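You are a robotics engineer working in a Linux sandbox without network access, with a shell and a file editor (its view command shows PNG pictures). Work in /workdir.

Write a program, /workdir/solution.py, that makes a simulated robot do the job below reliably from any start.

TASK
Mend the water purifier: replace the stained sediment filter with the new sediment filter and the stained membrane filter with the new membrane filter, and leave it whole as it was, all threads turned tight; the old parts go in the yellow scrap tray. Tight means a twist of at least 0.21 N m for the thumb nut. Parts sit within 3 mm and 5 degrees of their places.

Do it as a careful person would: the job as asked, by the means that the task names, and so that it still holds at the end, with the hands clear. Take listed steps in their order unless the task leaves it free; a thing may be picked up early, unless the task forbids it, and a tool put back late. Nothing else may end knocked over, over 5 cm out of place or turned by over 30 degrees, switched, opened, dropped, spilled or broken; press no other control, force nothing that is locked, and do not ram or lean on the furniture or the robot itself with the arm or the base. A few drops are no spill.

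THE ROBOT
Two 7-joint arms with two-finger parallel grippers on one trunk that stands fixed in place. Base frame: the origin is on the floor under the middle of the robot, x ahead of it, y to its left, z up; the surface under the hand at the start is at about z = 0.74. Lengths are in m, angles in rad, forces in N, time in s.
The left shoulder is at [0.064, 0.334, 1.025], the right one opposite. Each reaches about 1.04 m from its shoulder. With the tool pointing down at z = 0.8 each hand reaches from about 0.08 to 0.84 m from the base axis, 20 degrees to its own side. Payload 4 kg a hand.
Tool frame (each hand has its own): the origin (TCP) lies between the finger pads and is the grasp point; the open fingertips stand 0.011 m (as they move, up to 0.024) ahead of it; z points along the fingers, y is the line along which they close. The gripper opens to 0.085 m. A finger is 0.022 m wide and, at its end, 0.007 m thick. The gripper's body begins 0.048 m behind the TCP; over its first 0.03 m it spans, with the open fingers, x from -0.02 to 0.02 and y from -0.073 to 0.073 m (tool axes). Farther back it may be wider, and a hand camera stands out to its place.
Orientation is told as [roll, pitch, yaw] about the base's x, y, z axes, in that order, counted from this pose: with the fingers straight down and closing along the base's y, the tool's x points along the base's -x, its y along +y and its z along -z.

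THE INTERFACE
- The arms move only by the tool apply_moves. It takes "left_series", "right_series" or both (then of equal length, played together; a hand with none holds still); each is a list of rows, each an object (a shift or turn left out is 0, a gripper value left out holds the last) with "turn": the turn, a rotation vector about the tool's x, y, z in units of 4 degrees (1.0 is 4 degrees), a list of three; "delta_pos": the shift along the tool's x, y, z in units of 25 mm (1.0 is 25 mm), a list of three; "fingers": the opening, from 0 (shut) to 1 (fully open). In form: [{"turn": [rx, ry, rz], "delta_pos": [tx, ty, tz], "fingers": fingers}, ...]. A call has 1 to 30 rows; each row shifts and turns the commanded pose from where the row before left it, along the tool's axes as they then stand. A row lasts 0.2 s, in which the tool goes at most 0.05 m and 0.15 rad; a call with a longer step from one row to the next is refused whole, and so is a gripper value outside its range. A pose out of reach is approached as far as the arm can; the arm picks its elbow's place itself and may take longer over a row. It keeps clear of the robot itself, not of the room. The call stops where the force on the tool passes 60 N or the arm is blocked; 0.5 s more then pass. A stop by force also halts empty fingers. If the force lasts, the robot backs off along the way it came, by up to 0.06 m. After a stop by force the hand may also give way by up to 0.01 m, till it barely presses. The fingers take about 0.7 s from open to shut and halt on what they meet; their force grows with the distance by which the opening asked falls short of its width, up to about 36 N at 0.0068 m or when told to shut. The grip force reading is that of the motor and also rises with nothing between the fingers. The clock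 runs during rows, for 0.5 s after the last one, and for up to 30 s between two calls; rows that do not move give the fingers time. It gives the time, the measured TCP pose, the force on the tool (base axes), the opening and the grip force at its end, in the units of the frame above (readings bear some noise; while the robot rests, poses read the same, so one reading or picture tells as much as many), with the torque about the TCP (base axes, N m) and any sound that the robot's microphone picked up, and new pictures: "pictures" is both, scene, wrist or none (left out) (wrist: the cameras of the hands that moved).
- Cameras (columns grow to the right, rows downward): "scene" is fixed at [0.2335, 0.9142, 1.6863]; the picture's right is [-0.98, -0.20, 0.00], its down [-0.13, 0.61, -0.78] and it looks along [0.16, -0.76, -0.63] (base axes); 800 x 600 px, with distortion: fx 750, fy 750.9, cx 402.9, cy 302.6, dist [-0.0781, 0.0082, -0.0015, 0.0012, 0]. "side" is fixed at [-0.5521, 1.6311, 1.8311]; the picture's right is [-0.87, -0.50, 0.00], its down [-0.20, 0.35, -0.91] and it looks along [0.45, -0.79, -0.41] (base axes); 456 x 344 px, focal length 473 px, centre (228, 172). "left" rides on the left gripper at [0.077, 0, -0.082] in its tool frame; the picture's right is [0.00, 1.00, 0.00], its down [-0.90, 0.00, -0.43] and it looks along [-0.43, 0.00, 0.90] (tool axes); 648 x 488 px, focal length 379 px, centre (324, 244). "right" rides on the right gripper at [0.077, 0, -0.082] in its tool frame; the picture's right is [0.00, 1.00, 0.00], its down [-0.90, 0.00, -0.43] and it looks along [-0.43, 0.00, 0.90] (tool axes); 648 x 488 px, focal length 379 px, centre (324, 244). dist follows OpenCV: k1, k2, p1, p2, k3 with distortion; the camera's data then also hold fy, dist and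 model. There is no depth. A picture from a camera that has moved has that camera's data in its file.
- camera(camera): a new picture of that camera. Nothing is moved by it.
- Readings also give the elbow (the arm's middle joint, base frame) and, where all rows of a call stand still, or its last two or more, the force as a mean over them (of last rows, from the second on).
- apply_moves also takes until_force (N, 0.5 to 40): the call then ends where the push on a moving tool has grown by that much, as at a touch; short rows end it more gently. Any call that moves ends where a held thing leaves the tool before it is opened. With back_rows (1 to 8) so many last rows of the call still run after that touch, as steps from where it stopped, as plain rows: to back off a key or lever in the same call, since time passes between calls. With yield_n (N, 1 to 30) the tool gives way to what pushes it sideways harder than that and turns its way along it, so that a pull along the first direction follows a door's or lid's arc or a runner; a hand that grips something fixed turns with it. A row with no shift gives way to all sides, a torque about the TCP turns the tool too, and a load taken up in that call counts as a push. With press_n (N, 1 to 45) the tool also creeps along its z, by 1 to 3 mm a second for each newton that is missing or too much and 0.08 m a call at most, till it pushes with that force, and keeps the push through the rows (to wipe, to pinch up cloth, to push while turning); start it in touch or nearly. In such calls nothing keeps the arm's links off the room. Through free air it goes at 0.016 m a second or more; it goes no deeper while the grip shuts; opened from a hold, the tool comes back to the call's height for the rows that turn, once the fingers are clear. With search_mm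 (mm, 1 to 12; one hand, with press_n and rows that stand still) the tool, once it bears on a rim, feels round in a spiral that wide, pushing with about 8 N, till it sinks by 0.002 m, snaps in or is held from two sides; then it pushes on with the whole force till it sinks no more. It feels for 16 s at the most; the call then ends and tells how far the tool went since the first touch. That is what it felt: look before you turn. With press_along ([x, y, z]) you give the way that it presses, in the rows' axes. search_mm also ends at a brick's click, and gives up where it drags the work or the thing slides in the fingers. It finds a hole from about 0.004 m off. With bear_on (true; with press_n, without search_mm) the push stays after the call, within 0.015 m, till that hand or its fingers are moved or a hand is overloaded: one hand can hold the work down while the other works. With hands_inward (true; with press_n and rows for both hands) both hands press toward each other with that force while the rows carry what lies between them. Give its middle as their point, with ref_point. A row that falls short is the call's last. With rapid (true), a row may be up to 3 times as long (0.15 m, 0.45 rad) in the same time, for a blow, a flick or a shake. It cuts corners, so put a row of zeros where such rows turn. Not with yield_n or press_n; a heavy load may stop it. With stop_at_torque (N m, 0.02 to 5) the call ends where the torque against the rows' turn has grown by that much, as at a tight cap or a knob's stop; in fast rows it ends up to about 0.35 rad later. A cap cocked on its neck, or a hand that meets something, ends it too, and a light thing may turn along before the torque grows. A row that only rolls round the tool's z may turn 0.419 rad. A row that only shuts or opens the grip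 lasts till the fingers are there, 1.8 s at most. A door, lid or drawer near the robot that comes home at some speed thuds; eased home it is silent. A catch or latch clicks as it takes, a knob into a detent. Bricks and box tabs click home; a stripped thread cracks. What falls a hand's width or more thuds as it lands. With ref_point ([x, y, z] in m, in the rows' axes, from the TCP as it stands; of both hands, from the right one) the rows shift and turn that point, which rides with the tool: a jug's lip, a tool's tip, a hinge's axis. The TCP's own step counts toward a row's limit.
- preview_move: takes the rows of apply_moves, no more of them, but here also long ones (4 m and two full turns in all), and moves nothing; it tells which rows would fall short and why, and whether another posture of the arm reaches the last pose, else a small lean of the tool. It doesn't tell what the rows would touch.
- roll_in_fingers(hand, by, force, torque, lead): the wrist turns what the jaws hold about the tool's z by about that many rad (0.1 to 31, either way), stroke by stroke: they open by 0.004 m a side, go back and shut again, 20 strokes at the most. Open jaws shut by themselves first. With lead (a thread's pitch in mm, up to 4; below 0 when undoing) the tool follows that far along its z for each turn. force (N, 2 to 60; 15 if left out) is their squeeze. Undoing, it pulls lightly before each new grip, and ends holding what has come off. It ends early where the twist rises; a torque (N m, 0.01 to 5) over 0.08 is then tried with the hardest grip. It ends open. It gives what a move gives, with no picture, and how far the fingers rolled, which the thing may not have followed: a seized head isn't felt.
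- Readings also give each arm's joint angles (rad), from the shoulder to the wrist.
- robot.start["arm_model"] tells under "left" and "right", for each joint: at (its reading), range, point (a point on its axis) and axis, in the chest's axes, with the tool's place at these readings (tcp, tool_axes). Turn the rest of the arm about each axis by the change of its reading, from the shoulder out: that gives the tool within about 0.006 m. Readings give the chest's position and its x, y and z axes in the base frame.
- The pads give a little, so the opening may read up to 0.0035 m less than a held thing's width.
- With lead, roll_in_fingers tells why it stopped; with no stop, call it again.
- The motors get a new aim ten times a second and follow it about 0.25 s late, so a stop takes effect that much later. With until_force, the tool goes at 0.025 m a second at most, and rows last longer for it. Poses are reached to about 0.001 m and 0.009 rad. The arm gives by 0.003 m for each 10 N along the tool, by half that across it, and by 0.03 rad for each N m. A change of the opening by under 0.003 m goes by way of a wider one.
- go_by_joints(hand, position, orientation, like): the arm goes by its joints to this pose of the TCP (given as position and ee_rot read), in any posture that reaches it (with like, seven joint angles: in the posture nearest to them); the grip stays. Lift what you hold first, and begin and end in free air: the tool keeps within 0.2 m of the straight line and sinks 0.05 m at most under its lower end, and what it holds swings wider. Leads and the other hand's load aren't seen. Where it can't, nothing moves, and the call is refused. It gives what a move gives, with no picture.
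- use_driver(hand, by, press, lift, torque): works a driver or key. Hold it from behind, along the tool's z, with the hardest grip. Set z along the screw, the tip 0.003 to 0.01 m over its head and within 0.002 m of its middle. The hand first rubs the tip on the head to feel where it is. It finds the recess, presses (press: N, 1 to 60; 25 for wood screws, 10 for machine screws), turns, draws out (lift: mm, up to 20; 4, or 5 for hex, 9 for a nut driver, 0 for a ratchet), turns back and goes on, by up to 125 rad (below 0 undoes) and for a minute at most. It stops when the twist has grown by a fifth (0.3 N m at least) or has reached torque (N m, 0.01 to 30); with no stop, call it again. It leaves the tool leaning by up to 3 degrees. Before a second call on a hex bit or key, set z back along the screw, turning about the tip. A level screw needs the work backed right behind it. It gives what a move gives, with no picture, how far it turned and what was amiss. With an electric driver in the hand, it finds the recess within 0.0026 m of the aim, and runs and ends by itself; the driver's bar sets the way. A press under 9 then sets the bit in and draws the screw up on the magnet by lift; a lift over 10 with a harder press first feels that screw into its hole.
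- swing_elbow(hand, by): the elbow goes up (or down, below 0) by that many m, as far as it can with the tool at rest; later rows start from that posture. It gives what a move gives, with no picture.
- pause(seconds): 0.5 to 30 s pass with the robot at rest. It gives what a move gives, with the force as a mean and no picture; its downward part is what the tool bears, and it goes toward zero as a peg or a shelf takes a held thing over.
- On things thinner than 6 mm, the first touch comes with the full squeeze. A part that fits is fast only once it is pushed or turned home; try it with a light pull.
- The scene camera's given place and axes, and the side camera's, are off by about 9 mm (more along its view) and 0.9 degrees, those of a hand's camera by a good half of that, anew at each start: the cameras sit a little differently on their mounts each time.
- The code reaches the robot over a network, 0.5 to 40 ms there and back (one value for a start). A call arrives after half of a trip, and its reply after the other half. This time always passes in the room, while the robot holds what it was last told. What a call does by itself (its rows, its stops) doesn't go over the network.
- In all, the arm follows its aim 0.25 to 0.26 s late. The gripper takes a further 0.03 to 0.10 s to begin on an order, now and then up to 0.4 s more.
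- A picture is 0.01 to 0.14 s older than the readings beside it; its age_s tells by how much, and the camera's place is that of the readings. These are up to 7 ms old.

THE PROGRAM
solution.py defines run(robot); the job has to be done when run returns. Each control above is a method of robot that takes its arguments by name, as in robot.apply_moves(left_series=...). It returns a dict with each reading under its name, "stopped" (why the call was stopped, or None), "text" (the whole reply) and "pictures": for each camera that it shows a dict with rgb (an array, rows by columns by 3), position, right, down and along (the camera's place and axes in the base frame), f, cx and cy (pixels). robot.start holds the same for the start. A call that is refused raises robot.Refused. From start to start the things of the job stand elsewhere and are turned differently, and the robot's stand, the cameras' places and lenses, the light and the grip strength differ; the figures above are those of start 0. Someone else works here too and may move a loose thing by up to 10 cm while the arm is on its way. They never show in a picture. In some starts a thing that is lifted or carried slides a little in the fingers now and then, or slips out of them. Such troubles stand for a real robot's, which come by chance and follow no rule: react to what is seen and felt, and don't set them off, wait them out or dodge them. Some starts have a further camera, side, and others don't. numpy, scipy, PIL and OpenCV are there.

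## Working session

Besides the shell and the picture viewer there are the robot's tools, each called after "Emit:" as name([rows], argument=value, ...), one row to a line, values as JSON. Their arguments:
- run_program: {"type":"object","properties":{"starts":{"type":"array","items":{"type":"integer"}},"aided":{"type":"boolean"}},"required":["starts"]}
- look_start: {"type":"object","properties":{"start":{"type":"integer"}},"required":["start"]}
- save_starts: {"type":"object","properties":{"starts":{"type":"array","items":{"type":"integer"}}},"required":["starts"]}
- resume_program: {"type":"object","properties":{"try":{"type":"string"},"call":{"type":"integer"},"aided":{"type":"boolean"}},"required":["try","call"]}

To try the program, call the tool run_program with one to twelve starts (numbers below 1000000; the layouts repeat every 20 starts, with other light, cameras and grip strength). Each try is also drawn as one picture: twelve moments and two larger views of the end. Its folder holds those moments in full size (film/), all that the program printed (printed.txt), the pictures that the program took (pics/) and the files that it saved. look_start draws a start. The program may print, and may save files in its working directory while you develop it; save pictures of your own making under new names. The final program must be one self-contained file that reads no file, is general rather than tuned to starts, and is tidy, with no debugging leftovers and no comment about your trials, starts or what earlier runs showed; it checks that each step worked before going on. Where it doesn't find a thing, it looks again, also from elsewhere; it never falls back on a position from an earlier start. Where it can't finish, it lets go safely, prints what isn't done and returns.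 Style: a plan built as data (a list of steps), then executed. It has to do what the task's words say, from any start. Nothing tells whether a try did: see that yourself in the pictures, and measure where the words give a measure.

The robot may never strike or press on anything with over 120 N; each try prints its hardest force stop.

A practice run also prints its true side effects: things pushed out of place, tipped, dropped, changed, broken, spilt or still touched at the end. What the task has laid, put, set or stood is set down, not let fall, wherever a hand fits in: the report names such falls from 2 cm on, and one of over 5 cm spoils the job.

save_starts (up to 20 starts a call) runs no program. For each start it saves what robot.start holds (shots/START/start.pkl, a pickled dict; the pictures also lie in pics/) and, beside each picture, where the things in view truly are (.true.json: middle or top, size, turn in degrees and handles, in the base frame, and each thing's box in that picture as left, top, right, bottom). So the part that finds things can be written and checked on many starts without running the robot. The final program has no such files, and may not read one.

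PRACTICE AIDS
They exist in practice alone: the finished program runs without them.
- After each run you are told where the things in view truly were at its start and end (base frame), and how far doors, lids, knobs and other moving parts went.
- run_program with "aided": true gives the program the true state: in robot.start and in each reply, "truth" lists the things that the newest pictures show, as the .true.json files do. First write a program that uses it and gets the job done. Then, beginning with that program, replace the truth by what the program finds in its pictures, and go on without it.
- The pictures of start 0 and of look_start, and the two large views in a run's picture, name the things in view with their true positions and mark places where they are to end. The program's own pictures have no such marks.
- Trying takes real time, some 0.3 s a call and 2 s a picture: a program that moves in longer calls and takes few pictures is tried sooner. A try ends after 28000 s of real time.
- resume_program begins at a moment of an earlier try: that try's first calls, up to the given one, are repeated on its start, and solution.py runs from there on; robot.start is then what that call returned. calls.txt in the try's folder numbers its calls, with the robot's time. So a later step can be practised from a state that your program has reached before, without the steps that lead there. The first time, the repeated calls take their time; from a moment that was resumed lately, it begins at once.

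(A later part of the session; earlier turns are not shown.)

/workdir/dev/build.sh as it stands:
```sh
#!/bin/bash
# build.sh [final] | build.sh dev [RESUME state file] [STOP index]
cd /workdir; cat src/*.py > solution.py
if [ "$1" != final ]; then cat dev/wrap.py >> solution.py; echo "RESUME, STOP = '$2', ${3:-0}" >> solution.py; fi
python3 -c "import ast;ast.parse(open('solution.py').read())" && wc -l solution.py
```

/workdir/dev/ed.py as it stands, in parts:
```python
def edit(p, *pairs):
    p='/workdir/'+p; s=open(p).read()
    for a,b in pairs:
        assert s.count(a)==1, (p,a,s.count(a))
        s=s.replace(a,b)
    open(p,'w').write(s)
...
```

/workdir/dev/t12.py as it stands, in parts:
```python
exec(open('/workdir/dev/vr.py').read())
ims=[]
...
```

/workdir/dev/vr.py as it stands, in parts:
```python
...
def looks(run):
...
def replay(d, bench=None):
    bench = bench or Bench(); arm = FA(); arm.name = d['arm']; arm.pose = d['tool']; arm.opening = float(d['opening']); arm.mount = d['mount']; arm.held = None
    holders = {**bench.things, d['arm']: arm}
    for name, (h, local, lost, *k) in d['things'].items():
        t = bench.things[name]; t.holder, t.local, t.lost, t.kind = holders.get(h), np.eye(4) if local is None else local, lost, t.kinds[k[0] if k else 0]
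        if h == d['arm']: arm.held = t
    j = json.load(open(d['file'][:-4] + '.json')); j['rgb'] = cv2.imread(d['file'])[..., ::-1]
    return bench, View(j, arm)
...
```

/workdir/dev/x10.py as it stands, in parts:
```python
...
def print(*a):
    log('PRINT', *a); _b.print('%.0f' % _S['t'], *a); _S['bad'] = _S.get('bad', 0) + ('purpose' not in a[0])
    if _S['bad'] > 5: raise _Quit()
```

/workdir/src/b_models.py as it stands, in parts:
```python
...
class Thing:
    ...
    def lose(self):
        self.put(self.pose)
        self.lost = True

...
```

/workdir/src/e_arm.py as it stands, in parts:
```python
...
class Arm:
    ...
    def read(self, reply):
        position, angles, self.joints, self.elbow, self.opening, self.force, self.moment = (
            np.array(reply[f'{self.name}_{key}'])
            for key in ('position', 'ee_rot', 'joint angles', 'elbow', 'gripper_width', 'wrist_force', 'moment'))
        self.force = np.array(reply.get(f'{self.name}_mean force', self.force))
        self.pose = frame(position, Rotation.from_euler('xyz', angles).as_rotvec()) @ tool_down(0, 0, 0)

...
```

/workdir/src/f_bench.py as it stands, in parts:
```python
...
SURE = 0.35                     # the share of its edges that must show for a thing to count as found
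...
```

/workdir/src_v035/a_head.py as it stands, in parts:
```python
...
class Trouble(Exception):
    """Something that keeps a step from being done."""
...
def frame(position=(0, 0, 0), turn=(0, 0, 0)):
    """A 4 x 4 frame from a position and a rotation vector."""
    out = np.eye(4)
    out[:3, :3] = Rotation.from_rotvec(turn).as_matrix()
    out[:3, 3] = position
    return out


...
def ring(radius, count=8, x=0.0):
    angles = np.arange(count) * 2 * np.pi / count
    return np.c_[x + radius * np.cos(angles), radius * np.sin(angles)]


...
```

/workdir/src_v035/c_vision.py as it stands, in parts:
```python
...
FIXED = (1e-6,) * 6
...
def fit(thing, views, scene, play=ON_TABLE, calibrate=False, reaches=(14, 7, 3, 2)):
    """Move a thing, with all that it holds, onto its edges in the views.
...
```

```bash
cd /workdir; cat src/g_job.py
```

```text
# ---------------------------------------------------------------- the job

SURVEY = [(0.34, -0.26, 1.22, -0.6), (0.58, -0.28, 1.12, -0.6), (0.56, -0.05, 1.12, 0.0),
          (0.32, -0.03, 1.22, 0.0), (0.32, 0.12, 1.15, 0.0)]
SEARCH = SURVEY + [(0.48, 0.1, 1.1, -0.8), (0.48, 0.1, 1.1, -2.8), (0.45, -0.25, 1.15, -2.0), (0.45, -0.25, 1.15, -3.8)]
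PITCH = 0.00125 / (2 * np.pi)   # a nut's rise for each radian
THREAD = 0.0078                 # a loose nut rests this far above its seat
WIGGLES = (0.0008, 0.0016, 0.0024, 0.0032, 0.0016, 0.004, 0.0016)


class Job:
    """The steps of the job. Each checks its own result, and can be begun again after a Trouble."""

    def __init__(self, robot):
        self.arms = [Arm(robot, 'right'), Arm(robot, 'left')]
        self.bench = Bench()

    # ---- looking

    def use(self, arm):
        """Get the other arm out of the way, and this one's camera calibrated."""
        for other in self.arms:
            if other is not arm:
                other.travel(other.rest)
        if not arm.calibrated and not self.bench.base.lost:
            self.calibrate(arm, [], FIXED)

    def views_around(self, arm, place, z, back=0.0):
        """Views of a place from three sides, with the tool so far back from it."""
        views = []
        for turn in (0.9, 2.5, 4.1):
            yaw = arm.easy_yaw(place, turn)
            x, y = place - turned(np.array([back, 0]), yaw)
            arm.travel(arm.drawn_in(tool_down(x, max(y, arm.wall + 0.16), max(z, arm.carrying_height()), yaw)))
            views.append(arm.look())
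        return views

    def calibrate(self, arm, views, play):
        """Fit the camera's place on the hand to views of the purifier from all around."""
        base = self.bench.base
        views += self.views_around(arm, transform(base.pose, np.array([-0.1 * (arm.name == 'left'), 0, 0]))[:2], 1.07)
        if fit(base, views, self.bench.scene, play, calibrate=True, reaches=(20, 12, 6, 3, 2)) < SURE:
            arm.mount = frame()
            base.lose()
            raise Trouble('the purifier does not look as it should')
        arm.calibrated = True

    def survey(self):
        """Find the things, and where the table is free."""
        arm, bench = self.arms[0], self.bench
        self.use(arm)
        views = []
        for viewpoint in SURVEY:
            arm.travel(tool_down(*viewpoint))
            views.append(arm.look())
        parts = [thing for thing in bench.things.values() if thing.holder is bench.base]
        bench.base.put(candidates(BASE, parts, views, [], TABLE, around(frame(), np.inf))[0])
        bench.base.lost = False
        self.calibrate(arm, views, ON_TABLE)
        for thing in bench.things.values():
            if thing.lost:
                bench.locate(thing, views)
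        bench.table = Table(views, bench.scene)
        arm.wall = bench.table.wall

    def find(self, thing):
        """Find a lost thing, however it lies: around where it was, or else where a look from afar suggests."""
        arm, seen_before = self.arms[0], thing.pose[2, 3] > 0
        if seen_before and self.look_around(thing):
            return
        for viewpoint in SEARCH:
            self.use(arm)
            arm.travel(tool_down(*viewpoint))
            if self.bench.locate(thing, [arm.look()], fallen=thing.kind.hold) and self.look_around(thing):
                return
        raise Trouble(f'the {thing.name} is nowhere to be seen')

    def look_around(self, thing):
        """Look from three sides at where a thing may be; again if it is off their middle. Gives whether it is there."""
        for _ in range(2):
            thing.lose()
            last = thing.pose
            arm = max(self.arms, key=lambda arm: min(arm.ceiling(last[:2, 3]), 1.0))
            self.use(arm)
            views = self.views_around(arm, last[:2, 3], 1.04, back=0.07)
            if not self.bench.locate(thing, views, 0.2, fallen=thing.kind.hold) or apart(thing.pose, last) < 0.07:
                break
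        return not thing.lost

    def sight(self, arm, thing=None, earlier=None):
        """Look whether all is where it was, and fix a thing's place, also by an earlier view. Gives the view."""
        view, target = arm.look(), thing and (thing.holder or thing)
        for moved in self.bench.review(view, target, 0.7 * SURE if earlier else SURE):
            raise Trouble(f'the {moved.name} is not where it was')
        if earlier:
            latest = target.local
            fit(target, [earlier, view], self.bench.scene, reaches=(7, 3, 2))
            if apart(target.local, latest) > 0.004:
                target.local = latest
        return view

    # ---- handling

    def arm_for(self, thing, *poses, headroom=0.0):
        """The arm that can lift a thing at all of these poses; the right one where both can with ease."""
        def margin(arm):
            return min(0.03, *(arm.headroom(thing, pose[:2, 3]) for pose in poses))
        arm = max(self.arms, key=margin)
        return arm if margin(arm) >= headroom else None

    def arm_at(self, thing, pose, loose=False):
        """The arm for a thing at a pose. A loose one need not go straight up all the way: it can be drawn in."""
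        arm = self.arm_for(thing, pose, headroom=-0.12 * loose)
        if arm is None:
            raise Trouble(f'no arm can lift the {thing.name} at {pose[:2, 3].round(2)}')
        return arm

    def lower(self, arm, goal):
        """Go down to a pose, feeling for anything in the way."""
        if arm.move(goal, step=0.005, until_force=5):
            raise arm.snag(f'the {arm.name} hand met something on its way down')

    def grasp(self, arm, thing, hold, goal=None):
        """Shut the fingers on a thing, after a look from high up and another from close by."""
        coming, turn, holding = self.bench.way_in(arm, thing, hold, goal)

        def tool(rise=0.0):
            pose = thing.pose @ level(0, 0, 0, turn) @ coming.tool
            return arm.under_ceiling(pose, pose[2, 3] + rise)

        self.use(arm)
        arm.come_over(tool(), CLEAR + thing.hang)
        arm.hold = coming
        arm.grip(coming.opening)
        view = self.sight(arm, thing)
        close = 0.045 if thing.kind is thing.kinds[0] else 0.1
        if coming is not hold:
            arm.move(at_height(tool(), arm.aim[2, 3]))
        self.lower(arm, plumb(tool(close)) if coming is hold else tool(close))
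        self.sight(arm, thing, view)
        arm.lean(tool(close))
        self.lower(arm, tool())
        self.shut(arm, thing)
        arm.hold = holding

    def shut(self, arm, thing):
        arm.grip(0)
        if abs(arm.opening - arm.hold.width) > 0.004:
            arm.grip(arm.hold.opening)
            thing.lose()
            raise arm.snag(f'the fingers did not get hold of the {thing.name}')

    def lift(self, arm, thing):
        """Take up the thing that is between the shut fingers."""
        seen, before = np.linalg.inv(arm.pose) @ thing.pose, (thing.holder, thing.local)
        flipped = thing.kind.period > 0 and (seen @ arm.hold.tool)[1, 1] < 0
        thing.holder, thing.local = arm, np.linalg.inv(level(0, 0, 0, np.pi * flipped) @ arm.hold.tool)
        thing.local[[0, 2], 3] = seen[[0, 2], 3]
        arm.held = thing
        if arm.feel(min(0.03, arm.ceiling(arm.aim[:2, 3]) - arm.aim[2, 3]), force=12, step=0.005):
            arm.held, (thing.holder, thing.local) = None, before
            arm.grip(arm.hold.opening)
            raise Trouble(f'the {thing.name} is stuck')
        arm.rise(arm.carrying_height())

    def pick_up(self, arm, thing, hold, goal=None):
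        self.grasp(arm, thing, hold, goal)
        self.lift(arm, thing)
        if hold.topple is not None:
            thing.turn_up(hold.topple)

    def fetch(self, thing, goal=None):
        """Get a thing, upright, into a hand that can bring it to the goal; if need be by way of the table."""
        for _ in range(8):
            arm = thing.holder
            if arm not in self.arms:
                arm = goal is not None and self.arm_for(thing, thing.pose, goal)
                self.pick_up(arm or self.arm_at(thing, thing.pose, thing.holder is None), thing, thing.kind.hold, goal)
            elif arm.hold is not thing.kinds[0].hold:
                self.set_down(thing, self.bench.free_spot(thing, [arm]))
                if arm.hold.topple is not None:
                    self.find(thing)
                elif thing.kind.slant:
                    self.pick_up(arm, thing, thing.kind.slant)
            elif goal is not None and arm.headroom(thing, goal[:2, 3]) < 0:
                self.set_down(thing, self.bench.free_spot(thing, [arm, self.arm_at(thing, goal)]))
            else:
                return arm
        raise Trouble(f'the {thing.name} does not stand up')

    def let_go(self, arm, thing):
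        """Open the fingers and leave. A slanted hand backs out; a thing that topples sinks along its lower finger."""
        arm.held, hold = None, arm.hold
        arm.grip(hold.width + 0.005 if hold.topple else hold.opening)
        if hold.topple is not None:
            arm.move(shifted(arm.aim, (*-0.045 * arm.aim[:2, 2], 0)), step=0.002)
        arm.rise(CLEAR + thing.hang)

    def set_down(self, thing, spot, holder=None):
        """Set the held thing down at a spot on the table or in the tray, and see that it rests there."""
        arm, bench = thing.holder, self.bench
        tool = spot @ np.linalg.inv(thing.local)
        arm.come_over(tool, arm.carrying_height())
        self.sight(arm, holder)
        arm.lean(at_height(tool, arm.aim[2, 3]))
        self.lower(arm, shifted(tool, (0, 0, 0.04)))
        if not arm.feel(-0.09, force=3, step=0.003):
            raise Trouble(f'the {thing.name} found nothing to stand on')
        early = (thing.pose - spot)[2, 3]
        thing.put(level(*thing.pose[:2, 3], spot[2, 3], heading(thing.pose)), arm)
        if early > 0.016:
            raise arm.snag(f'the {thing.name} met something on its way down')
        thing.put(thing.pose, holder)
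        self.let_go(arm, thing)
        if fit(thing, [arm.look()], bench.scene) < SURE:
            thing.lose()
            raise Trouble(f'the {thing.name} is not where it was set down')

    def start_over(self, thing, why):
        """Set the held thing down, to be looked at and gripped anew."""
        self.set_down(thing, self.bench.free_spot(thing, [thing.holder]))
        thing.lose()
        raise Trouble(f'the {thing.name} {why}')

    def insert(self, thing, rest=0.0):
        """Bring a thing to its seat and lower it till it bears, so far above that; nudge it off any rim."""
        bench = self.bench
        arm = self.fetch(thing, bench.seat(thing))
        place, yaw, turn = bench.seat(thing)[:2, 3], heading(bench.base.pose), 0.0
        if thing.kind is NUT:
            turn = arm.easy_yaw(place) - yaw
        elif not thing.kind.period:
            turn = min((0, np.pi), key=lambda flip: arm.strain(place, yaw + flip))

        def goal(rise):
            return bench.seat(thing) @ level(0, 0, rest + rise, turn) @ np.linalg.inv(thing.local)

        aside = goal(0)[:3, 1] * np.sign(goal(0)[:2, 1] @ (arm.chain.shoulder[:2] - place))
        arm.come_over(shifted(goal(0), 0.06 * aside), arm.carrying_height())
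        view = self.sight(arm, bench.base)
        arm.come_over(goal(0), arm.carrying_height())
        self.lower(arm, arm.under_ceiling(goal(0), goal(0.05)[2, 3]))
        if thing.kind is not PLATE:
            self.sight(arm, bench.base, view)
            arm.move(at_height(goal(0), arm.aim[2, 3]))
        nearly_in = 0
        for radius in WIGGLES:
            if not arm.feel(goal(-0.008)[2, 3] - arm.aim[2, 3], force=2, step=0.0012):
                break
            short = (arm.pose - goal(0))[2, 3]
            nearly_in += short < arm.hold.slack and thing.kind is not NUT
            if short < 0.0025 or nearly_in > 2 or thing.kind is NUT and self.on_stud(arm):
                return arm
            arm.wiggle(0.0008 * nearly_in or radius)
        self.start_over(thing, 'does not go into its place')

    def check_seated(self, arm, thing):
        """Touch the top of a part with the shut fingers, to tell that it sits in its place."""
        touch = tool_down(*thing.pose[:2, 3], thing.pose[2, 3] + thing.kind.top + FINGERTIP, heading(arm.aim))
        arm.grip(0)
        for z in (arm.aim[2, 3], touch[2, 3] + 0.02):
            arm.move(arm.under_ceiling(touch, z))
        touched = arm.feel(touch[2, 3] - 0.004 - arm.aim[2, 3], force=3, step=0.0015)
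        proud = (arm.pose - touch)[2, 3]
        arm.rise(CLEAR + thing.hang)
        if not touched:
            thing.lose()
        elif proud > 0.002:
            thing.local = shifted(thing.local, (0, 0, proud))
        else:
            return
        raise Trouble(f'the {thing.name} does not sit in its place')

    # ---- turning nuts

    def hold_nut(self, nut):
        arm = self.arm_at(nut, nut.pose)
        self.grasp(arm, nut, NUT.hold)
        return arm

    def regrip(self, arm, nut, way, least=0.8):
        """Take a new hold on a nut if little room is left for a stroke one way. Gives how long that can be."""
        if arm.spin_room(way) < least:
            arm.grip(NUT.hold.opening)
            arm.spin(-way * arm.spin_room(-way), (nut.pose @ NUT.hold.tool - arm.aim)[2, 3])
            if arm.spin_room(way) < least:
                self.grasp(arm, nut, NUT.hold)      # comes anew, with the elbow away from the wall
            else:
                self.shut(arm, nut)
        return arm.spin_room(way)

    def stroke(self, arm, nut, angle, **options):
        """Turn a nut along its thread. Gives whether the guard on the torque ended that."""
        yaw = heading(arm.aim) + angle / 2
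        stopped = arm.spin(angle, PITCH * angle, **options)
        nut.local = shifted(nut.local, (0, 0, PITCH * (angle / 2 + wrap(heading(arm.aim) - yaw))))
        return stopped

    def run_down(self, arm, nut, gap):
        """Turn a nut down till it is so far above its seat. Gives whether it got stiff before that."""
        while (angle := (self.bench.gap(nut) - gap) / PITCH) > 0.3:
            if self.stroke(arm, nut, -min(self.regrip(arm, nut, -1), angle),
                           step=0.4 if self.bench.gap(nut) > 0.0015 else 0.2, stop_at_torque=0.12):
                return True
        return False

    def wrench(self, arm, nut, torque):
        """Turn a nut in small steps. Gives whether the twist reached the torque, or all that the fingers can give."""
        twists, least = [0.0] * 3, 1.0
        for _ in range(int(self.regrip(arm, nut, -1, least=1.6) / 0.08)):
            self.stroke(arm, nut, -0.08, step=0.05)
            twists.append(arm.moment[2])
            means, least = np.convolve(twists, np.ones(3) / 3, 'valid'), min(least, arm.opening)
            slipping = means.max() > 0.7 * torque and twists[-1] < means.max() / 2 and arm.opening > least + 0.001
            if means[-1] >= torque or slipping:
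                return True
        return False

    def on_stud(self, arm):
        """Whether the held nut is hemmed in from both sides."""
        start, blocked = arm.aim, []
        for side in (1, -1):
            blocked.append(arm.move(start @ frame((0, 0.003 * side, 0)), step=0.001, until_force=4))
            arm.move(start)
        return all(blocked)

    def on_thread(self, arm, nut):
        """Whether a light pull shows the held nut to be on its thread. If not, it stays lifted."""
        start = arm.aim
        held = arm.feel(0.005, force=3.5, step=0.001)
        if held:
            arm.move(start)
        else:
            nut.local = shifted(nut.local, (0, 0, 0.005))
        return held

    # ---- the steps

    def unscrew(self, nut):
        if nut.holder is not self.bench.base:
            return
        arm, limit = self.hold_nut(nut), self.bench.gap(nut) + 1.5 * THREAD
        while self.bench.gap(nut) < limit:
            self.stroke(arm, nut, self.regrip(arm, nut, 1))
            if self.bench.gap(nut) > 0.7 * THREAD and not self.on_thread(arm, nut):
                return self.lift(arm, nut)
        raise Trouble(f'the {nut.name} does not come off')

    def lay_aside(self, thing):
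        if thing.holder is None and thing.kind is thing.kinds[0] and thing.pose[2, 3] < TABLE + 0.002:
            return
        arm, plate = self.fetch(thing), self.bench.things['clamp plate']
        taken = []
        if plate.holder is self.bench.base:
            taken = [Thing('room for the plate', [PLATE], None, self.bench.free_spot(plate, self.arms[:1]))]
        self.set_down(thing, self.bench.free_spot(thing, [arm], taken))

    def scrap(self, thing):
        tray = self.bench.tray
        if not self.bench.in_tray(thing) or thing.holder in self.arms:
            arm = self.fetch(thing, tray.pose)
            self.set_down(thing, self.bench.scrap_spot(thing, arm), tray)

    def put_in(self, thing):
        bench = self.bench
        if thing.holder is bench.base:
            self.lay_aside(thing)
        arm = self.insert(thing)
        arm.feel(-0.012, force=8, step=0.0015)
        thing.put(bench.seat(thing), bench.base)
        self.let_go(arm, thing)
        self.check_seated(arm, thing)

    def screw_on(self, nut):
        """Start a nut on its stud, and run it down till it is nearly home."""
        bench = self.bench
        if nut.holder is bench.base:
            arm = self.hold_nut(nut)
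        else:
            arm = self.insert(nut, THREAD)
            arm.feel(-0.006, force=2, step=0.001)
            arm.held = None
            nut.put(shifted(bench.seat(nut), (0, 0, THREAD)), bench.base)
        for gap in (THREAD - 0.003, 0.001):
            self.run_down(arm, nut, gap)
            if not self.on_thread(arm, nut):
                self.lift(arm, nut)
                self.start_over(nut, 'did not take the thread')
        self.let_go(arm, nut)

    def tighten(self, nut, torque=None):
        """Turn a nut down till it bears on the plate, and then on to a torque."""
        arm, tight = self.hold_nut(nut), False
        while not tight and self.run_down(arm, nut, -0.004):
            tight = torque is None or self.wrench(arm, nut, torque)
        nut.local = self.bench.seats[nut.name]
        self.let_go(arm, nut)
        if not tight:
            raise Trouble(f'the {nut.name} does not get tight')

    def withdraw(self):
        """Set down whatever is held, and get the hands clear."""
        for arm in self.arms:
            if arm.held:
                self.set_down(arm.held, self.bench.free_spot(arm.held, [arm]))
            arm.travel(arm.rest)

    # ---- running them

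    def back_off(self):
        """Bring both hands up into free air."""
        for arm in self.arms:
            if not arm.held and arm.hold and arm.opening < arm.hold.opening - 0.004:
                arm.grip(arm.hold.opening)
            arm.rise(arm.carrying_height())

    def attempt(self, step, arguments):
        """Do a step, starting it again after a Trouble. Gives whether it got done."""
        arguments = [self.bench.things.get(argument, argument) for argument in arguments]
        for _ in range(10):
            try:
                self.back_off()
                for thing in self.bench.things.values():
                    if thing.lost and step not in (Job.survey, Job.withdraw):
                        self.find(thing)
                step(self, *arguments)
                return True
            except Trouble as trouble:
                print(f'{step.__name__}: {trouble}')
        return False


PLAN = [
    (Job.survey,),
    (Job.lay_aside, 'first pipe'),
    (Job.lay_aside, 'second pipe'),
    (Job.unscrew, 'first nut'),
    (Job.lay_aside, 'first nut'),
    (Job.unscrew, 'second nut'),
    (Job.lay_aside, 'second nut'),
    (Job.lay_aside, 'clamp plate'),
    (Job.scrap, 'stained sediment filter'),
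    (Job.put_in, 'new sediment filter'),
    (Job.scrap, 'stained membrane filter'),
    (Job.put_in, 'new membrane filter'),
    (Job.put_in, 'clamp plate'),
    (Job.screw_on, 'second nut'),
    (Job.screw_on, 'first nut'),
    (Job.tighten, 'first nut'),
    (Job.tighten, 'second nut', 0.45),
    (Job.tighten, 'first nut', 0.45),
    (Job.put_in, 'second pipe'),
    (Job.put_in, 'first pipe'),
    (Job.withdraw,),
]


def run(robot):
    job = Job(robot)
    for index, (step, *arguments) in enumerate(PLAN):
        if not job.attempt(step, arguments):
            job.attempt(Job.withdraw, [])
            print('Not done:', '; '.join(' '.join(map(str, [step.__name__, *rest])) for step, *rest in PLAN[index:]))
            return
    print('The purifier is mended.')
```

```bash
cd /workdir; cat dev/wrap.py; cat dev/x10.py; cat dev/l.sh; cat dev/ed.py
```

```text
# ================= practice wrapper (not part of the final program)
import builtins as _b, pickle as _pk, os as _os, time as _time, traceback as _tb
np.set_printoptions(suppress=True, linewidth=250, precision=1)
_S = dict(t=0.0, n=0, truth=None, cpu=0.0)
def log(*a):
    with open('log.txt', 'a') as f: _b.print('%4d %6.1f' % (_S['n'], _S['t']), *a, file=f)
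def print(*a):
    log('PRINT', *a); _b.print('%.0f' % _S['t'], *a)
    if 'nowhere' in a[0] and QUIT: raise _Quit()
class _Quit(Exception): pass
QUIT = True; MAXN = 1400
class _Robot:
    def __init__(s, robot): s._r = robot; s.start = robot.start; s.Refused = robot.Refused
    def __getattr__(s, name):
        if name.startswith('_'): raise AttributeError(name)
        def f(**k):
            _S['n'] += 1
            if _S['n'] > MAXN: raise _Quit()
            try: r = getattr(s._r, name)(**k)
            except s.Refused as e:
                log('REFUSED', name, k, e); raise
            _S['t'] = r.get('t', _S['t'])
            if name == 'camera': _S['truth'] = r.get('truth'); return r
            if name == 'pause': return r
            a = k.get('hand') or ('left' if 'left_series' in k else 'right')
            rows = k.get(a + '_series', [])
            what = 'joints' if not rows else 'grip' if 'fingers' in rows[0] else 'rows%d' % len(rows)
            ex = [l[:110] for l in r['text'].split('\n') if not l.startswith(('left_', 'right_', 'chest', 't:', 'hardest', 'stops so far', 'truth')) and 'joints allow' not in l]
            ex = ['FORCE' if 'changed by as much' in l else 'TORQUE' if 'torque grew' in l else l for l in ex]
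            log('  ', a[0], what, *[f'{x}={k[x]}' for x in k if x in ('until_force', 'stop_at_torque', 'press_n')], np.array(r[a + '_position']) * 1000, 'rot', r[a + '_ee_rot'], 'F', r[a + '_wrist_force'], 'M', r[a + '_moment'], 'w', r[a + '_gripper_width'], 'elb', np.round(np.array(r[a + '_elbow']) * 100).astype(int), *ex)
            return r
        return f
def _true(thing):
    if not _S['truth']: return ''
    name = {'purifier': 'purifier base', 'scrap tray': 'scrap'}.get(thing.name, thing.name.replace('new ', ''))
    name = 'thumb nut' if 'nut' in name else 'link pipe' if 'pipe' in name else name
    c = thing.middle
    xs = [x for x in _S['truth'] if x['name'] == name]
    if not xs: return 'true -'
    x = min(xs, key=lambda x: np.linalg.norm(np.array(x.get('centre', x.get('top'))) - c))
    dy = np.degrees(wrap(heading(thing.pose) - np.radians(x['yaw']), np.pi)) if thing.kind.period else 0
    return f"err {(c - x.get('centre', x.get('top'))) * 1000} {dy:.1f} tilt {x.get('tilt')}"
_fit = fit
def fit(thing, views, scene, *a, **k):
    p = thing.pose; s = _fit(thing, views, scene, *a, **k)
    log('  fit', thing.name + "'" * thing.kinds.index(thing.kind), 'sup %.2f' % s, 'moved', (thing.pose - p)[:3, 3] * 1000, 'at', thing.pose[:3, 3] * 1000, '%.1f' % np.degrees(heading(thing.pose)), _true(thing))
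    return s
_look = Arm.look
def _dump(job):
    return {t.name: (t.holder.name if t.holder else None, t.local, t.lost, t.kinds.index(t.kind)) for t in job.bench.things.values()}
def _lookw(self):
    v = _look(self); job = _S['job']
    with open('views.pkl', 'ab') as f:
        _pk.dump(dict(n=_S['n'], arm=self.name, tool=self.pose, opening=self.opening, mount=self.mount, things=_dump(job), truth=_S['truth']), f)
    log('LOOK', self.name, ('held %s %s' % (self.held.name, _true(self.held))) if self.held else '')
    return v
Arm.look = _lookw
_attempt = Job.attempt
def _attemptw(self, step, arguments):
    _S['index'] += 1
    with open('state%02d.pkl' % _S['index'], 'wb') as f:
        _pk.dump(dict(index=_S['index'], n=_S['n'], t=_S['t'], start={k: _S['start'][k] for k in ('arm_model', 'chest position')}, things=_dump(self), table=self.bench.table and {k: v for k, v in vars(self.bench.table).items()},
                      arms=[dict(mount=a.mount, calibrated=a.calibrated, aim=a.aim, held=a.held and a.held.name) for a in self.arms]), f)
    log('STEP', _S['index'], step.__name__, *arguments, 'cpu %.0f' % _time.process_time())
    return _attempt(self, step, arguments)
Job.attempt = _attemptw
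_init = Job.__init__
def _initw(self, robot):
    _init(self, robot); _S['job'] = self; st = _S.get('state')
    if st:
        holders = {**self.bench.things, **{a.name: a for a in self.arms}}
        for name, (h, local, lost, *k) in st['things'].items():
            t = self.bench.things[name]; t.holder, t.local, t.lost, t.kind = holders.get(h), local, lost, t.kinds[k[0] if k else 0]
        self.bench.table = Table.__new__(Table); vars(self.bench.table).update(st['table']); tb = self.bench.table
        if 'top' not in vars(tb): tb.top = (XS[:, None] > XS[np.flatnonzero(tb.bare.any(1))[0] - 3]) & (YS > tb.wall)
        for a, d in zip(self.arms, st['arms']):
            vars(a).update(d); a.held = self.bench.things.get(d['held']); a.hold = a.held and a.held.kind.hold
Job.__init__ = _initw
_run = run
def run(robot):
    global PLAN
    robot = _Robot(robot); _S['index'] = -1; plan = PLAN
    if robot.start['t'] > 1:
        st = _S['state'] = _pk.load(open(RESUME, 'rb')); robot.start = {**robot.start, **st['start']}
        _S.update(index=st['index'] - 1, n=st['n'], t=st['t']); PLAN = PLAN[st['index']:]
    if STOP: PLAN = PLAN[:STOP - _S['index'] - 1]
    _S['start'] = robot.start
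    try: _run(robot)
    except _Quit: pass
    except Exception:
        log(_tb.format_exc()); raise
    finally: PLAN = plan
    log('END cpu %.0f' % _time.process_time())
_done = set()
def tip(self, thing, key, axis, angle):
    if key in _done: return
    arm = thing.holder
    if arm not in self.arms:
        if thing.kind.hold.topple is not None: return
        arm = self.arm_at(thing, thing.pose); self.pick_up(arm, thing, thing.kind.hold)
    mid = frame((0, 0, 0.015)); inv = np.linalg.inv
    opts = [thing.local @ mid @ frame(turn=s * angle * np.eye(3)[axis]) @ inv(mid) for s in (1, -1)]
    thing.local = min(opts, key=lambda l: (inv(l) @ thing.local @ thing.kind.body)[2, 2])
    arm.hold = replace(arm.hold, topple=0.0, opening=arm.hold.width + 0.015)
    _done.add(key)
    try: self.set_down(thing, self.bench.free_spot(thing, [arm]))
    except Trouble as e: print('in tip:', e)
    if arm.held: raise _Quit()
    thing.lose(); raise Trouble('tipped on purpose')
WHICH = {(0.518, -0.078): 'A', (0.52, -0.16): 'A', (0.479, -0.105): 'A', (0.444, -0.081): 'A', (0.42, -0.062): 'E', (0.491,-0.079): 'E', (0.413, -0.071): 'B', (0.506, -0.091): 'B', (0.513, -0.142): 'C', (0.463, -0.13): 'C', (0.57, -0.176): 'E', (0.528, -0.059): 'E'}
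def shift(self, thing, dx, dy):
    if (thing.name, dx) in _done: return
    _done.add((thing.name, dx)); thing.local = shifted(thing.local, (dx, dy, 0)); print('on purpose: belief shifted', thing.name)
def left(self): self.use(self.arms[1])
PLANS = dict(E=[(left,), (Job.lay_aside, 'first pipe'), (Job.lay_aside, 'second pipe'), (Job.put_in, 'second pipe'), (Job.put_in, 'first pipe'), (Job.scrap, 'new sediment filter'), (Job.scrap, 'new membrane filter')],
    A=[(tip, 'first pipe', 1, 0, 0.9), (Job.lay_aside, 'first pipe'), (tip, 'second pipe', 2, 0, 0.9), (tip, 'second pipe', 3, 0, 1.05), (Job.lay_aside, 'second pipe')],
    B=[(Job.unscrew, 'second nut'), (tip, 'second nut', 4, 1, 1.05), (Job.lay_aside, 'second nut'), (tip, 'second nut', 5, 1, 1.05), (tip, 'second nut', 6, 1, 1.05), (Job.lay_aside, 'second nut')],
    C=PLAN[1:7] + [(tip, 'clamp plate', 7, 0, 1.1), (Job.lay_aside, 'clamp plate')],
    D=[(shift, 'purifier', 0.05, -0.07), (Job.lay_aside, 'first pipe'), (shift, 'purifier', -0.06, 0.05), (Job.put_in, 'first pipe'),
       (shift, 'scrap tray', 0.07, 0.05), (Job.scrap, 'new sediment filter'), (shift, 'new membrane filter', -0.05, 0.06), (Job.scrap, 'new membrane filter')])
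_runx = run
def run(robot):
    global PLAN
    c = [x for x in robot.start['truth'] if x['name'] == 'purifier base'][0]['centre'][:2]
    PLAN = [(Job.survey,)] + PLANS[WHICH[min(WHICH, key=lambda k: np.hypot(*np.subtract(k, c)))]] + [(Job.withdraw,)]
    _runx(robot)
MAXN = 400
_printx = print
def print(*a):
    log('PRINT', *a); _b.print('%.0f' % _S['t'], *a); _S['bad'] = _S.get('bad', 0) + ('purpose' not in a[0])
    if _S['bad'] > 5: raise _Quit()
#!/bin/bash
# l.sh rundir : tidy log
sed 's/head pan, tilt: \[[^]]*\]//; s/ elb \[[^]]*\]//; s/  */ /g; s/; the commanded pose is now the measured one//' /workdir/runs/$1/log.txt
def edit(p, *pairs):
    p='/workdir/'+p; s=open(p).read()
    for a,b in pairs:
        assert s.count(a)==1, (p,a,s.count(a))
        s=s.replace(a,b)
    open(p,'w').write(s)
def between(p,a,b,new):
    p='/workdir/'+p; s=open(p).read(); i=s.index(a); j=s.index(b,i); open(p,'w').write(s[:i]+new+s[j:])
```

```bash
cd /workdir; cat dev/vr.py; cat dev/t40.py; ls runs/033_start102 runs/033_start102/pics | head -60; grep -n "fit purifier\|PRINT\|STEP\|LOOK" runs/033_start102/log.txt | head -40
```

```text
# replay of logged views
import sys, pickle, json, glob
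exec(''.join(open('/workdir/src/'+f).read() for f in sorted(__import__('os').listdir('/workdir/src'))))
exec('def draw' + open('/workdir/dev/vt.py').read().split('def draw')[1].split('def calibrated')[0])
np.set_printoptions(suppress=True, linewidth=200, precision=1)
class FA(Arm):
    def __init__(s): pass
def looks(run):
    L = {}
    with open(f'/workdir/runs/{run}/views.pkl', 'rb') as f:
        while True:
            try: d = pickle.load(f)
            except EOFError: break
            L[d['n']] = d
    for d, p in zip(L.values(), sorted([p for p in glob.glob(f'/workdir/runs/{run}/pics/*.png') if '/000_' not in p], key=lambda p: int(p.split('/')[-1].split('_')[0]))): d['file'] = p
    return L
def replay(d, bench=None):
    bench = bench or Bench(); arm = FA(); arm.name = d['arm']; arm.pose = d['tool']; arm.opening = float(d['opening']); arm.mount = d['mount']; arm.held = None
    holders = {**bench.things, d['arm']: arm}
    for name, (h, local, lost, *k) in d['things'].items():
        t = bench.things[name]; t.holder, t.local, t.lost, t.kind = holders.get(h), np.eye(4) if local is None else local, lost, t.kinds[k[0] if k else 0]
        if h == d['arm']: arm.held = t
    j = json.load(open(d['file'][:-4] + '.json')); j['rgb'] = cv2.imread(d['file'])[..., ::-1]
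    return bench, View(j, arm)
def err(d, thing):
    name = {'purifier': 'purifier base', 'scrap tray': 'scrap'}.get(thing.name, thing.name.replace('new ', ''))
    name = 'thumb nut' if 'nut' in name else 'link pipe' if 'pipe' in name else name
    c = thing.middle
    xs = [x for x in d['truth'] if x['name'] == name]
    if not xs: return np.full(3, np.nan)
    x = min(xs, key=lambda x: np.linalg.norm(np.array(x.get('centre', x.get('top'))) - c))
    return (c - x.get('centre', x.get('top'))) * 1000
# Monte Carlo: parts moved at random; clearance of a truer hand model with the plain and with the chosen hold
exec(open('/workdir/dev/t23.py').read().split("if __name__")[0])
rng=np.random.default_rng(int(sys.argv[1]))
def true_hand(o):
    p=o/2; T=[(0.023,lattice((-.011,0,.011),(-p-.007,-p,p,p+.007))),(-0.005,lattice((-.011,0,.011),(-p-.012,p+.012))),(-.022,lattice((-.015,.015),(-p-.033,p+.033))),(-.048,lattice((-.02,.02),(-.05-p/2,0,.05+p/2))),
       (-.065,np.r_[lattice((-.02,.02),(-.06-p/3,.06+p/3)),lattice((.06,.1),(-.02,0,.02))])]+[(z,ring(.055,16)) for z in (-.095,-.13,-.16,-.25)]
    return np.array([(*xy,z) for z,P in T for xy in P])
def clearance(B,t,hold,turn,H,cache):
    h=transform(t.pose@level(0,0,0,turn)@hold.tool,true_hand(hold.opening)); out=1
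    levels=np.unique(H)
    for p in h:
        k=np.searchsorted(levels,max(p[2]-TABLE,.001))
        if k>=len(levels): continue
        if k not in cache: cache[k]=distance_to(H>=levels[k])
        out=min(out,lookup(cache[k],p[None,:2],np.zeros((1,2)))[0])
    return out
runs=(sorted(glob.glob('/workdir/runs/032_*'))+sorted(glob.glob('/workdir/runs/027_*')))[int(sys.argv[1])%2::2]
N=bad0=bad1=tight=0
for r in runs:
    r=r.split('/')[-1]
    for k,n in ((9,'new sediment filter'),(11,'new membrane filter'),(12,'clamp plate'),(13,'second nut'),(14,'first nut'),(18,'second pipe'),(19,'first pipe')):
        try: B,arms=load(r,k)
        except FileNotFoundError: continue
        t=B.things[n]; tb=B.table; tb.clutter[np.isinf(tb.clutter)]=.22; J=Job.__new__(Job); J.arms=arms; J.bench=B; home=t.local
        if t.holder: continue
        H=height_map(B.besides(t)); H[:,YS<tb.wall-.015]=9; cache={}
        for i in range(4):
            while i:
                a=rng.uniform(0,7); t.local=shifted(home@level(0,0,0,rng.uniform(-.25,.25)),np.array([np.cos(a),np.sin(a),0])*rng.uniform(.025,.1)); M=height_map([t])>0
                if not (ndimage.binary_dilation(M)&((H>0)|~tb.top.any(1)[:,None])).any() and (tb.clutter[M]>0).mean()<.2: break
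            try: arm=J.arm_for(t,t.pose,B.seat(t)) or J.arm_at(t,t.pose,True)
            except Trouble as e: print(r,e); continue
            keep=LEANS; c,turn,h=B.way_in(arm,t,t.kind.hold,B.seat(t)); g1=clearance(B,t,c,turn,H,cache); g0=g1
            if c is not t.kind.hold: g0=max(clearance(B,t,t.kind.hold,x,H,cache) for x in t.kind.hold.turns)
            if i: N+=1; bad0+=g0<0; bad1+=g1<0; tight+=c is not t.kind.hold
            if g1<0 or (i==0 and c is not t.kind.hold): print(r,n,i,'plain %.0f chosen %.0f lean %.2f'%(g0*1e3,g1*1e3,np.arccos(-c.tool[2,2])),'pitch' if h is not t.kind.hold else '','gap %.0f'%(1000*distance_to(H>0)[height_map([t])>0].min()),flush=True)
print(N,'bad before',bad0,'bad now',bad1,'tight',tight)
runs/033_start102:
calls.txt
film
film.png
log.txt
pics
printed.txt
solution.py
state00.pkl
state01.pkl
state02.pkl
state03.pkl
state04.pkl
state05.pkl
state06.pkl
state07.pkl
state08.pkl
views.pkl

runs/033_start102/pics:
000_left.json
000_left.png
000_right.json
000_right.png
000_scene.json
000_scene.png
000_side.json
000_side.png
009_right.json
009_right.png
014_right.json
014_right.png
018_right.json
018_right.png
021_right.json
021_right.png
025_right.json
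025_right.png
029_right.json
029_right.png
033_right.json
033_right.png
037_right.json
037_right.png
044_left.json
044_left.png
048_left.json
048_left.png
052_left.json
052_left.png
062_right.json
062_right.png
065_right.json
065_right.png
075_right.json
075_right.png
084_right.json
084_right.png
088_right.json
088_right.png
1:   0    0.0 STEP 0 survey cpu 0
7:   7   18.6 LOOK right 
10:  11   24.6 LOOK right 
12:  14   27.9 LOOK right 
14:  17   31.6 LOOK right 
16:  20   34.5 LOOK right 
18:  23   38.6 LOOK right 
20:  26   45.0 LOOK right 
22:  29   51.4 LOOK right 
23:  29   51.4   fit purifier sup 0.63 moved [-4.8 -2.8 -0. ] at [419.2 -60.8 740. ] -85.6 err [-0.8  0.2 -0. ] 0.4 tilt 0
39:  29   51.4 STEP 1 left cpu 12
43:  34   80.0 LOOK left 
45:  37   86.4 LOOK left 
47:  40   92.7 LOOK left 
48:  40   92.7   fit purifier sup 0.55 moved [ 0. -0. -0.] at [419.2 -60.8 740. ] -85.6 err [-0.8  0.2 -0. ] 0.4 tilt 0
49:  40   92.7 STEP 2 lay_aside first pipe cpu 13
55:  47  114.2 LOOK right 
56:  47  114.2   fit purifier sup 0.71 moved [ 0.3 -0.2  0. ] at [419.6 -61.  740. ] -85.6 err [-0.4 -0.   0. ] 0.4 tilt 0
59:  50  116.5 LOOK right 
60:  50  116.5   fit purifier sup 0.71 moved [-0.2  0.1 -0. ] at [419.4 -60.9 740. ] -85.6 err [-0.6  0.1  0. ] 0.4 tilt 0
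62:  50  116.5   fit purifier sup 0.71 moved [ 0.1 -0.1 -0. ] at [419.5 -61.  740. ] -85.6 err [-0.5  0.  -0. ] 0.4 tilt 0
69:  58  128.3 LOOK right held first pipe err [ 0.   1.2 -1.2] -0.0 tilt 0
70:  58  128.3   fit purifier sup 0.48 moved [-0.2  0.1  0. ] at [419.3 -60.9 740. ] -85.4 err [-0.7  0.1  0. ] 0.6 tilt 0
78:  65  145.2 LOOK right 
80:  65  145.2 STEP 3 lay_aside second pipe cpu 15
83:  69  149.9 LOOK right 
84:  69  149.9   fit purifier sup 0.59 moved [ 0.1 -0.1 -0. ] at [419.6 -61.  740. ] -85.6 err [-0.4 -0.  -0. ] 0.4 tilt 0
86:  72  152.1 LOOK right 
87:  72  152.1   fit purifier sup 0.48 moved [-0.2 -0.1 -0. ] at [419.4 -61.1 740. ] -85.6 err [-0.6 -0.1 -0. ] 0.4 tilt 0
88:  72  152.1   fit purifier sup 0.08 moved [-4.3 -3.7  0. ] at [377.7  58.3 740. ] -44.0 err [-42.3 119.3   0. ] 42.0 tilt 0
89:  72  152.1   fit purifier sup 0.07 moved [ 0.5  4.3 -0. ] at [478.5  48.3 740. ] 122.4 err [ 58.5 109.3  -0. ] 28.4 tilt 0
90:  72  152.1   fit purifier sup 0.09 moved [-1.2 -7.2  0. ] at [464.8  18.8 740. ] 137.4 err [44.8 79.8  0. ] 43.4 tilt 0
91:  72  152.1   fit purifier sup 0.06 moved [ 5.4 -4.7  0. ] at [453.4  57.3 740. ] -139.4 err [ 33.4 118.3   0. ] -53.4 tilt 0
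92:  72  152.1   fit purifier sup 0.56 moved [ 0.1  0.  -0. ] at [419.5 -61.1 740. ] -85.6 err [-0.5 -0.1 -0. ] 0.4 tilt 0
100:  81  165.9 LOOK right held second pipe err [-0.1 -0.2 -0.7] -0.1 tilt 1
106:  88  182.3 LOOK right 
108:  88  182.3 STEP 4 put_in second pipe cpu 18
111:  92  185.0 LOOK right 
115:  96  194.3 LOOK right 
125: 105  208.2 LOOK right held second pipe err [-0.4  0.6 -1.1] 0.3 tilt 0
```

```bash
cd /workdir; cat > dev/t41.py <<'E'
exec(open('/workdir/dev/vr.py').read())
import time
rng=np.random.default_rng(0)
for run in sys.argv[1:]:
    L=looks(run); ds=[d for d in L.values() if d['arm']=='left'][:3]
    B,v0=replay(ds[0]); vs=[v0]+[replay(d)[1] for d in ds[1:]]
    arm=v0.arm
    for v in vs: v.arm=arm
    arm.mount=frame(); s=fit(B.base,vs,B.scene,FIXED,True,(20,12,6,3,2,2,2)); true=arm.mount
    print(run,'sup %.2f'%s,true[:3,3]*1000,np.degrees(Rotation.from_matrix(true[:3,:3]).as_rotvec()))
    P=[frame(rng.normal(0,1,3)*(.004,.004,.007)*k,rng.normal(0,.008*k,3)) for k in (1,1.5,2) for _ in range(8)]
    for R in ((20,12,6,3,2),(28,20,12,12,6,6,3,2),(20,20,12,12,6,3,2)):
        out=[];t=time.time()
        for p in P:
            arm.mount=true@p; s=fit(B.base,vs,B.scene,FIXED,True,R); out.append('%.2f/%.1f'%(s,1000*np.linalg.norm((arm.mount-true)[:3,3])))
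        print(R,' '.join(out),'%.1fs'%((time.time()-t)/len(P)))
E
export OMP_NUM_THREADS=1; (python3 dev/t41.py 033_start102 > /tmp/a 2>&1 & python3 dev/t41.py 033_start6 > /tmp/b 2>&1; wait); cat /tmp/a /tmp/b
```

```text
033_start102 sup 0.56 [3.8 2.3 2.8] [-0.5  0.5  0.3]
(20, 12, 6, 3, 2) 0.54/0.3 0.56/0.3 0.56/0.3 0.55/0.3 0.55/0.3 0.55/0.3 0.55/0.3 0.55/0.3 0.55/0.3 0.56/0.3 0.55/0.3 0.08/39.2 0.56/0.3 0.56/0.3 0.56/0.3 0.56/0.3 0.57/0.3 0.56/0.3 0.57/0.1 0.57/0.3 0.56/0.3 0.57/0.3 0.56/0.3 0.57/0.3 0.9s
(28, 20, 12, 12, 6, 6, 3, 2) 0.57/0.3 0.57/0.3 0.57/0.3 0.57/0.2 0.56/0.3 0.57/0.3 0.57/0.2 0.57/0.3 0.57/0.2 0.57/0.2 0.57/0.2 0.57/0.2 0.57/0.2 0.57/0.2 0.58/0.2 0.58/0.2 0.58/0.2 0.58/0.2 0.57/0.2 0.58/0.2 0.58/0.2 0.58/0.2 0.58/0.2 0.58/0.2 1.4s
(20, 20, 12, 12, 6, 3, 2) 0.57/0.2 0.58/0.2 0.58/0.2 0.57/0.2 0.58/0.2 0.58/0.2 0.58/0.2 0.58/0.2 0.58/0.2 0.58/0.2 0.58/0.2 0.09/45.3 0.58/0.2 0.58/0.2 0.58/0.2 0.59/0.2 0.59/0.2 0.59/0.2 0.59/0.2 0.59/0.2 0.59/0.2 0.59/0.2 0.59/0.2 0.58/0.2 1.3s
033_start6 sup 0.55 [-2.2 -0.6  2.7] [ 0.2  0.4 -0.2]
(20, 12, 6, 3, 2) 0.56/0.0 0.56/0.0 0.56/0.0 0.56/0.0 0.56/0.0 0.56/0.0 0.56/0.0 0.56/0.0 0.10/63.4 0.56/0.0 0.56/0.0 0.05/4.5 0.56/0.1 0.56/0.0 0.56/0.0 0.56/0.0 0.56/0.0 0.56/0.1 0.08/17.2 0.56/0.1 0.56/0.1 0.08/16.2 0.56/0.1 0.12/14.1 0.9s
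(28, 20, 12, 12, 6, 6, 3, 2) 0.56/0.1 0.56/0.1 0.56/0.1 0.56/0.1 0.57/0.1 0.56/0.1 0.56/0.1 0.56/0.1 0.56/0.1 0.56/0.1 0.56/0.1 0.08/64.3 0.56/0.1 0.56/0.1 0.56/0.1 0.56/0.2 0.56/0.2 0.56/0.2 0.56/0.2 0.56/0.2 0.56/0.2 0.56/0.2 0.56/0.2 0.56/0.2 1.4s
(20, 20, 12, 12, 6, 3, 2) 0.56/0.2 0.56/0.2 0.56/0.2 0.56/0.2 0.57/0.2 0.56/0.2 0.56/0.2 0.56/0.2 0.06/72.2 0.56/0.2 0.56/0.2 0.05/4.7 0.56/0.3 0.56/0.3 0.56/0.3 0.56/0.3 0.56/0.3 0.56/0.3 0.57/0.3 0.57/0.3 0.56/0.3 0.56/0.3 0.56/0.3 0.11/14.1 1.3s
```

```bash
cd /workdir; python3 - <<'E'
exec(open('dev/ed.py').read())
edit('src/g_job.py', ("""        if fit(base, views, self.bench.scene, play, calibrate=True, reaches=(20, 12, 6, 3, 2)) < SURE:
            arm.mount = frame()
            base.lose()
            raise Trouble('the purifier does not look as it should')
        arm.calibrated = True
""", """        guess = base.local
        for tilt in [(0, 0), *ring(0.04, 4)]:
            arm.mount = frame(turn=(*tilt, 0))
            if fit(base, views, self.bench.scene, play, calibrate=True, reaches=(28, 20, 12, 12, 6, 6, 3, 2)) > SURE:
                arm.calibrated = True
                return
            arm.mount, base.local = frame(), guess
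        base.lose()
        raise Trouble('the purifier does not look as it should')
"""))
E
dev/build.sh dev; awk 'length>120' src/*.py
```

```text
1691 solution.py
```

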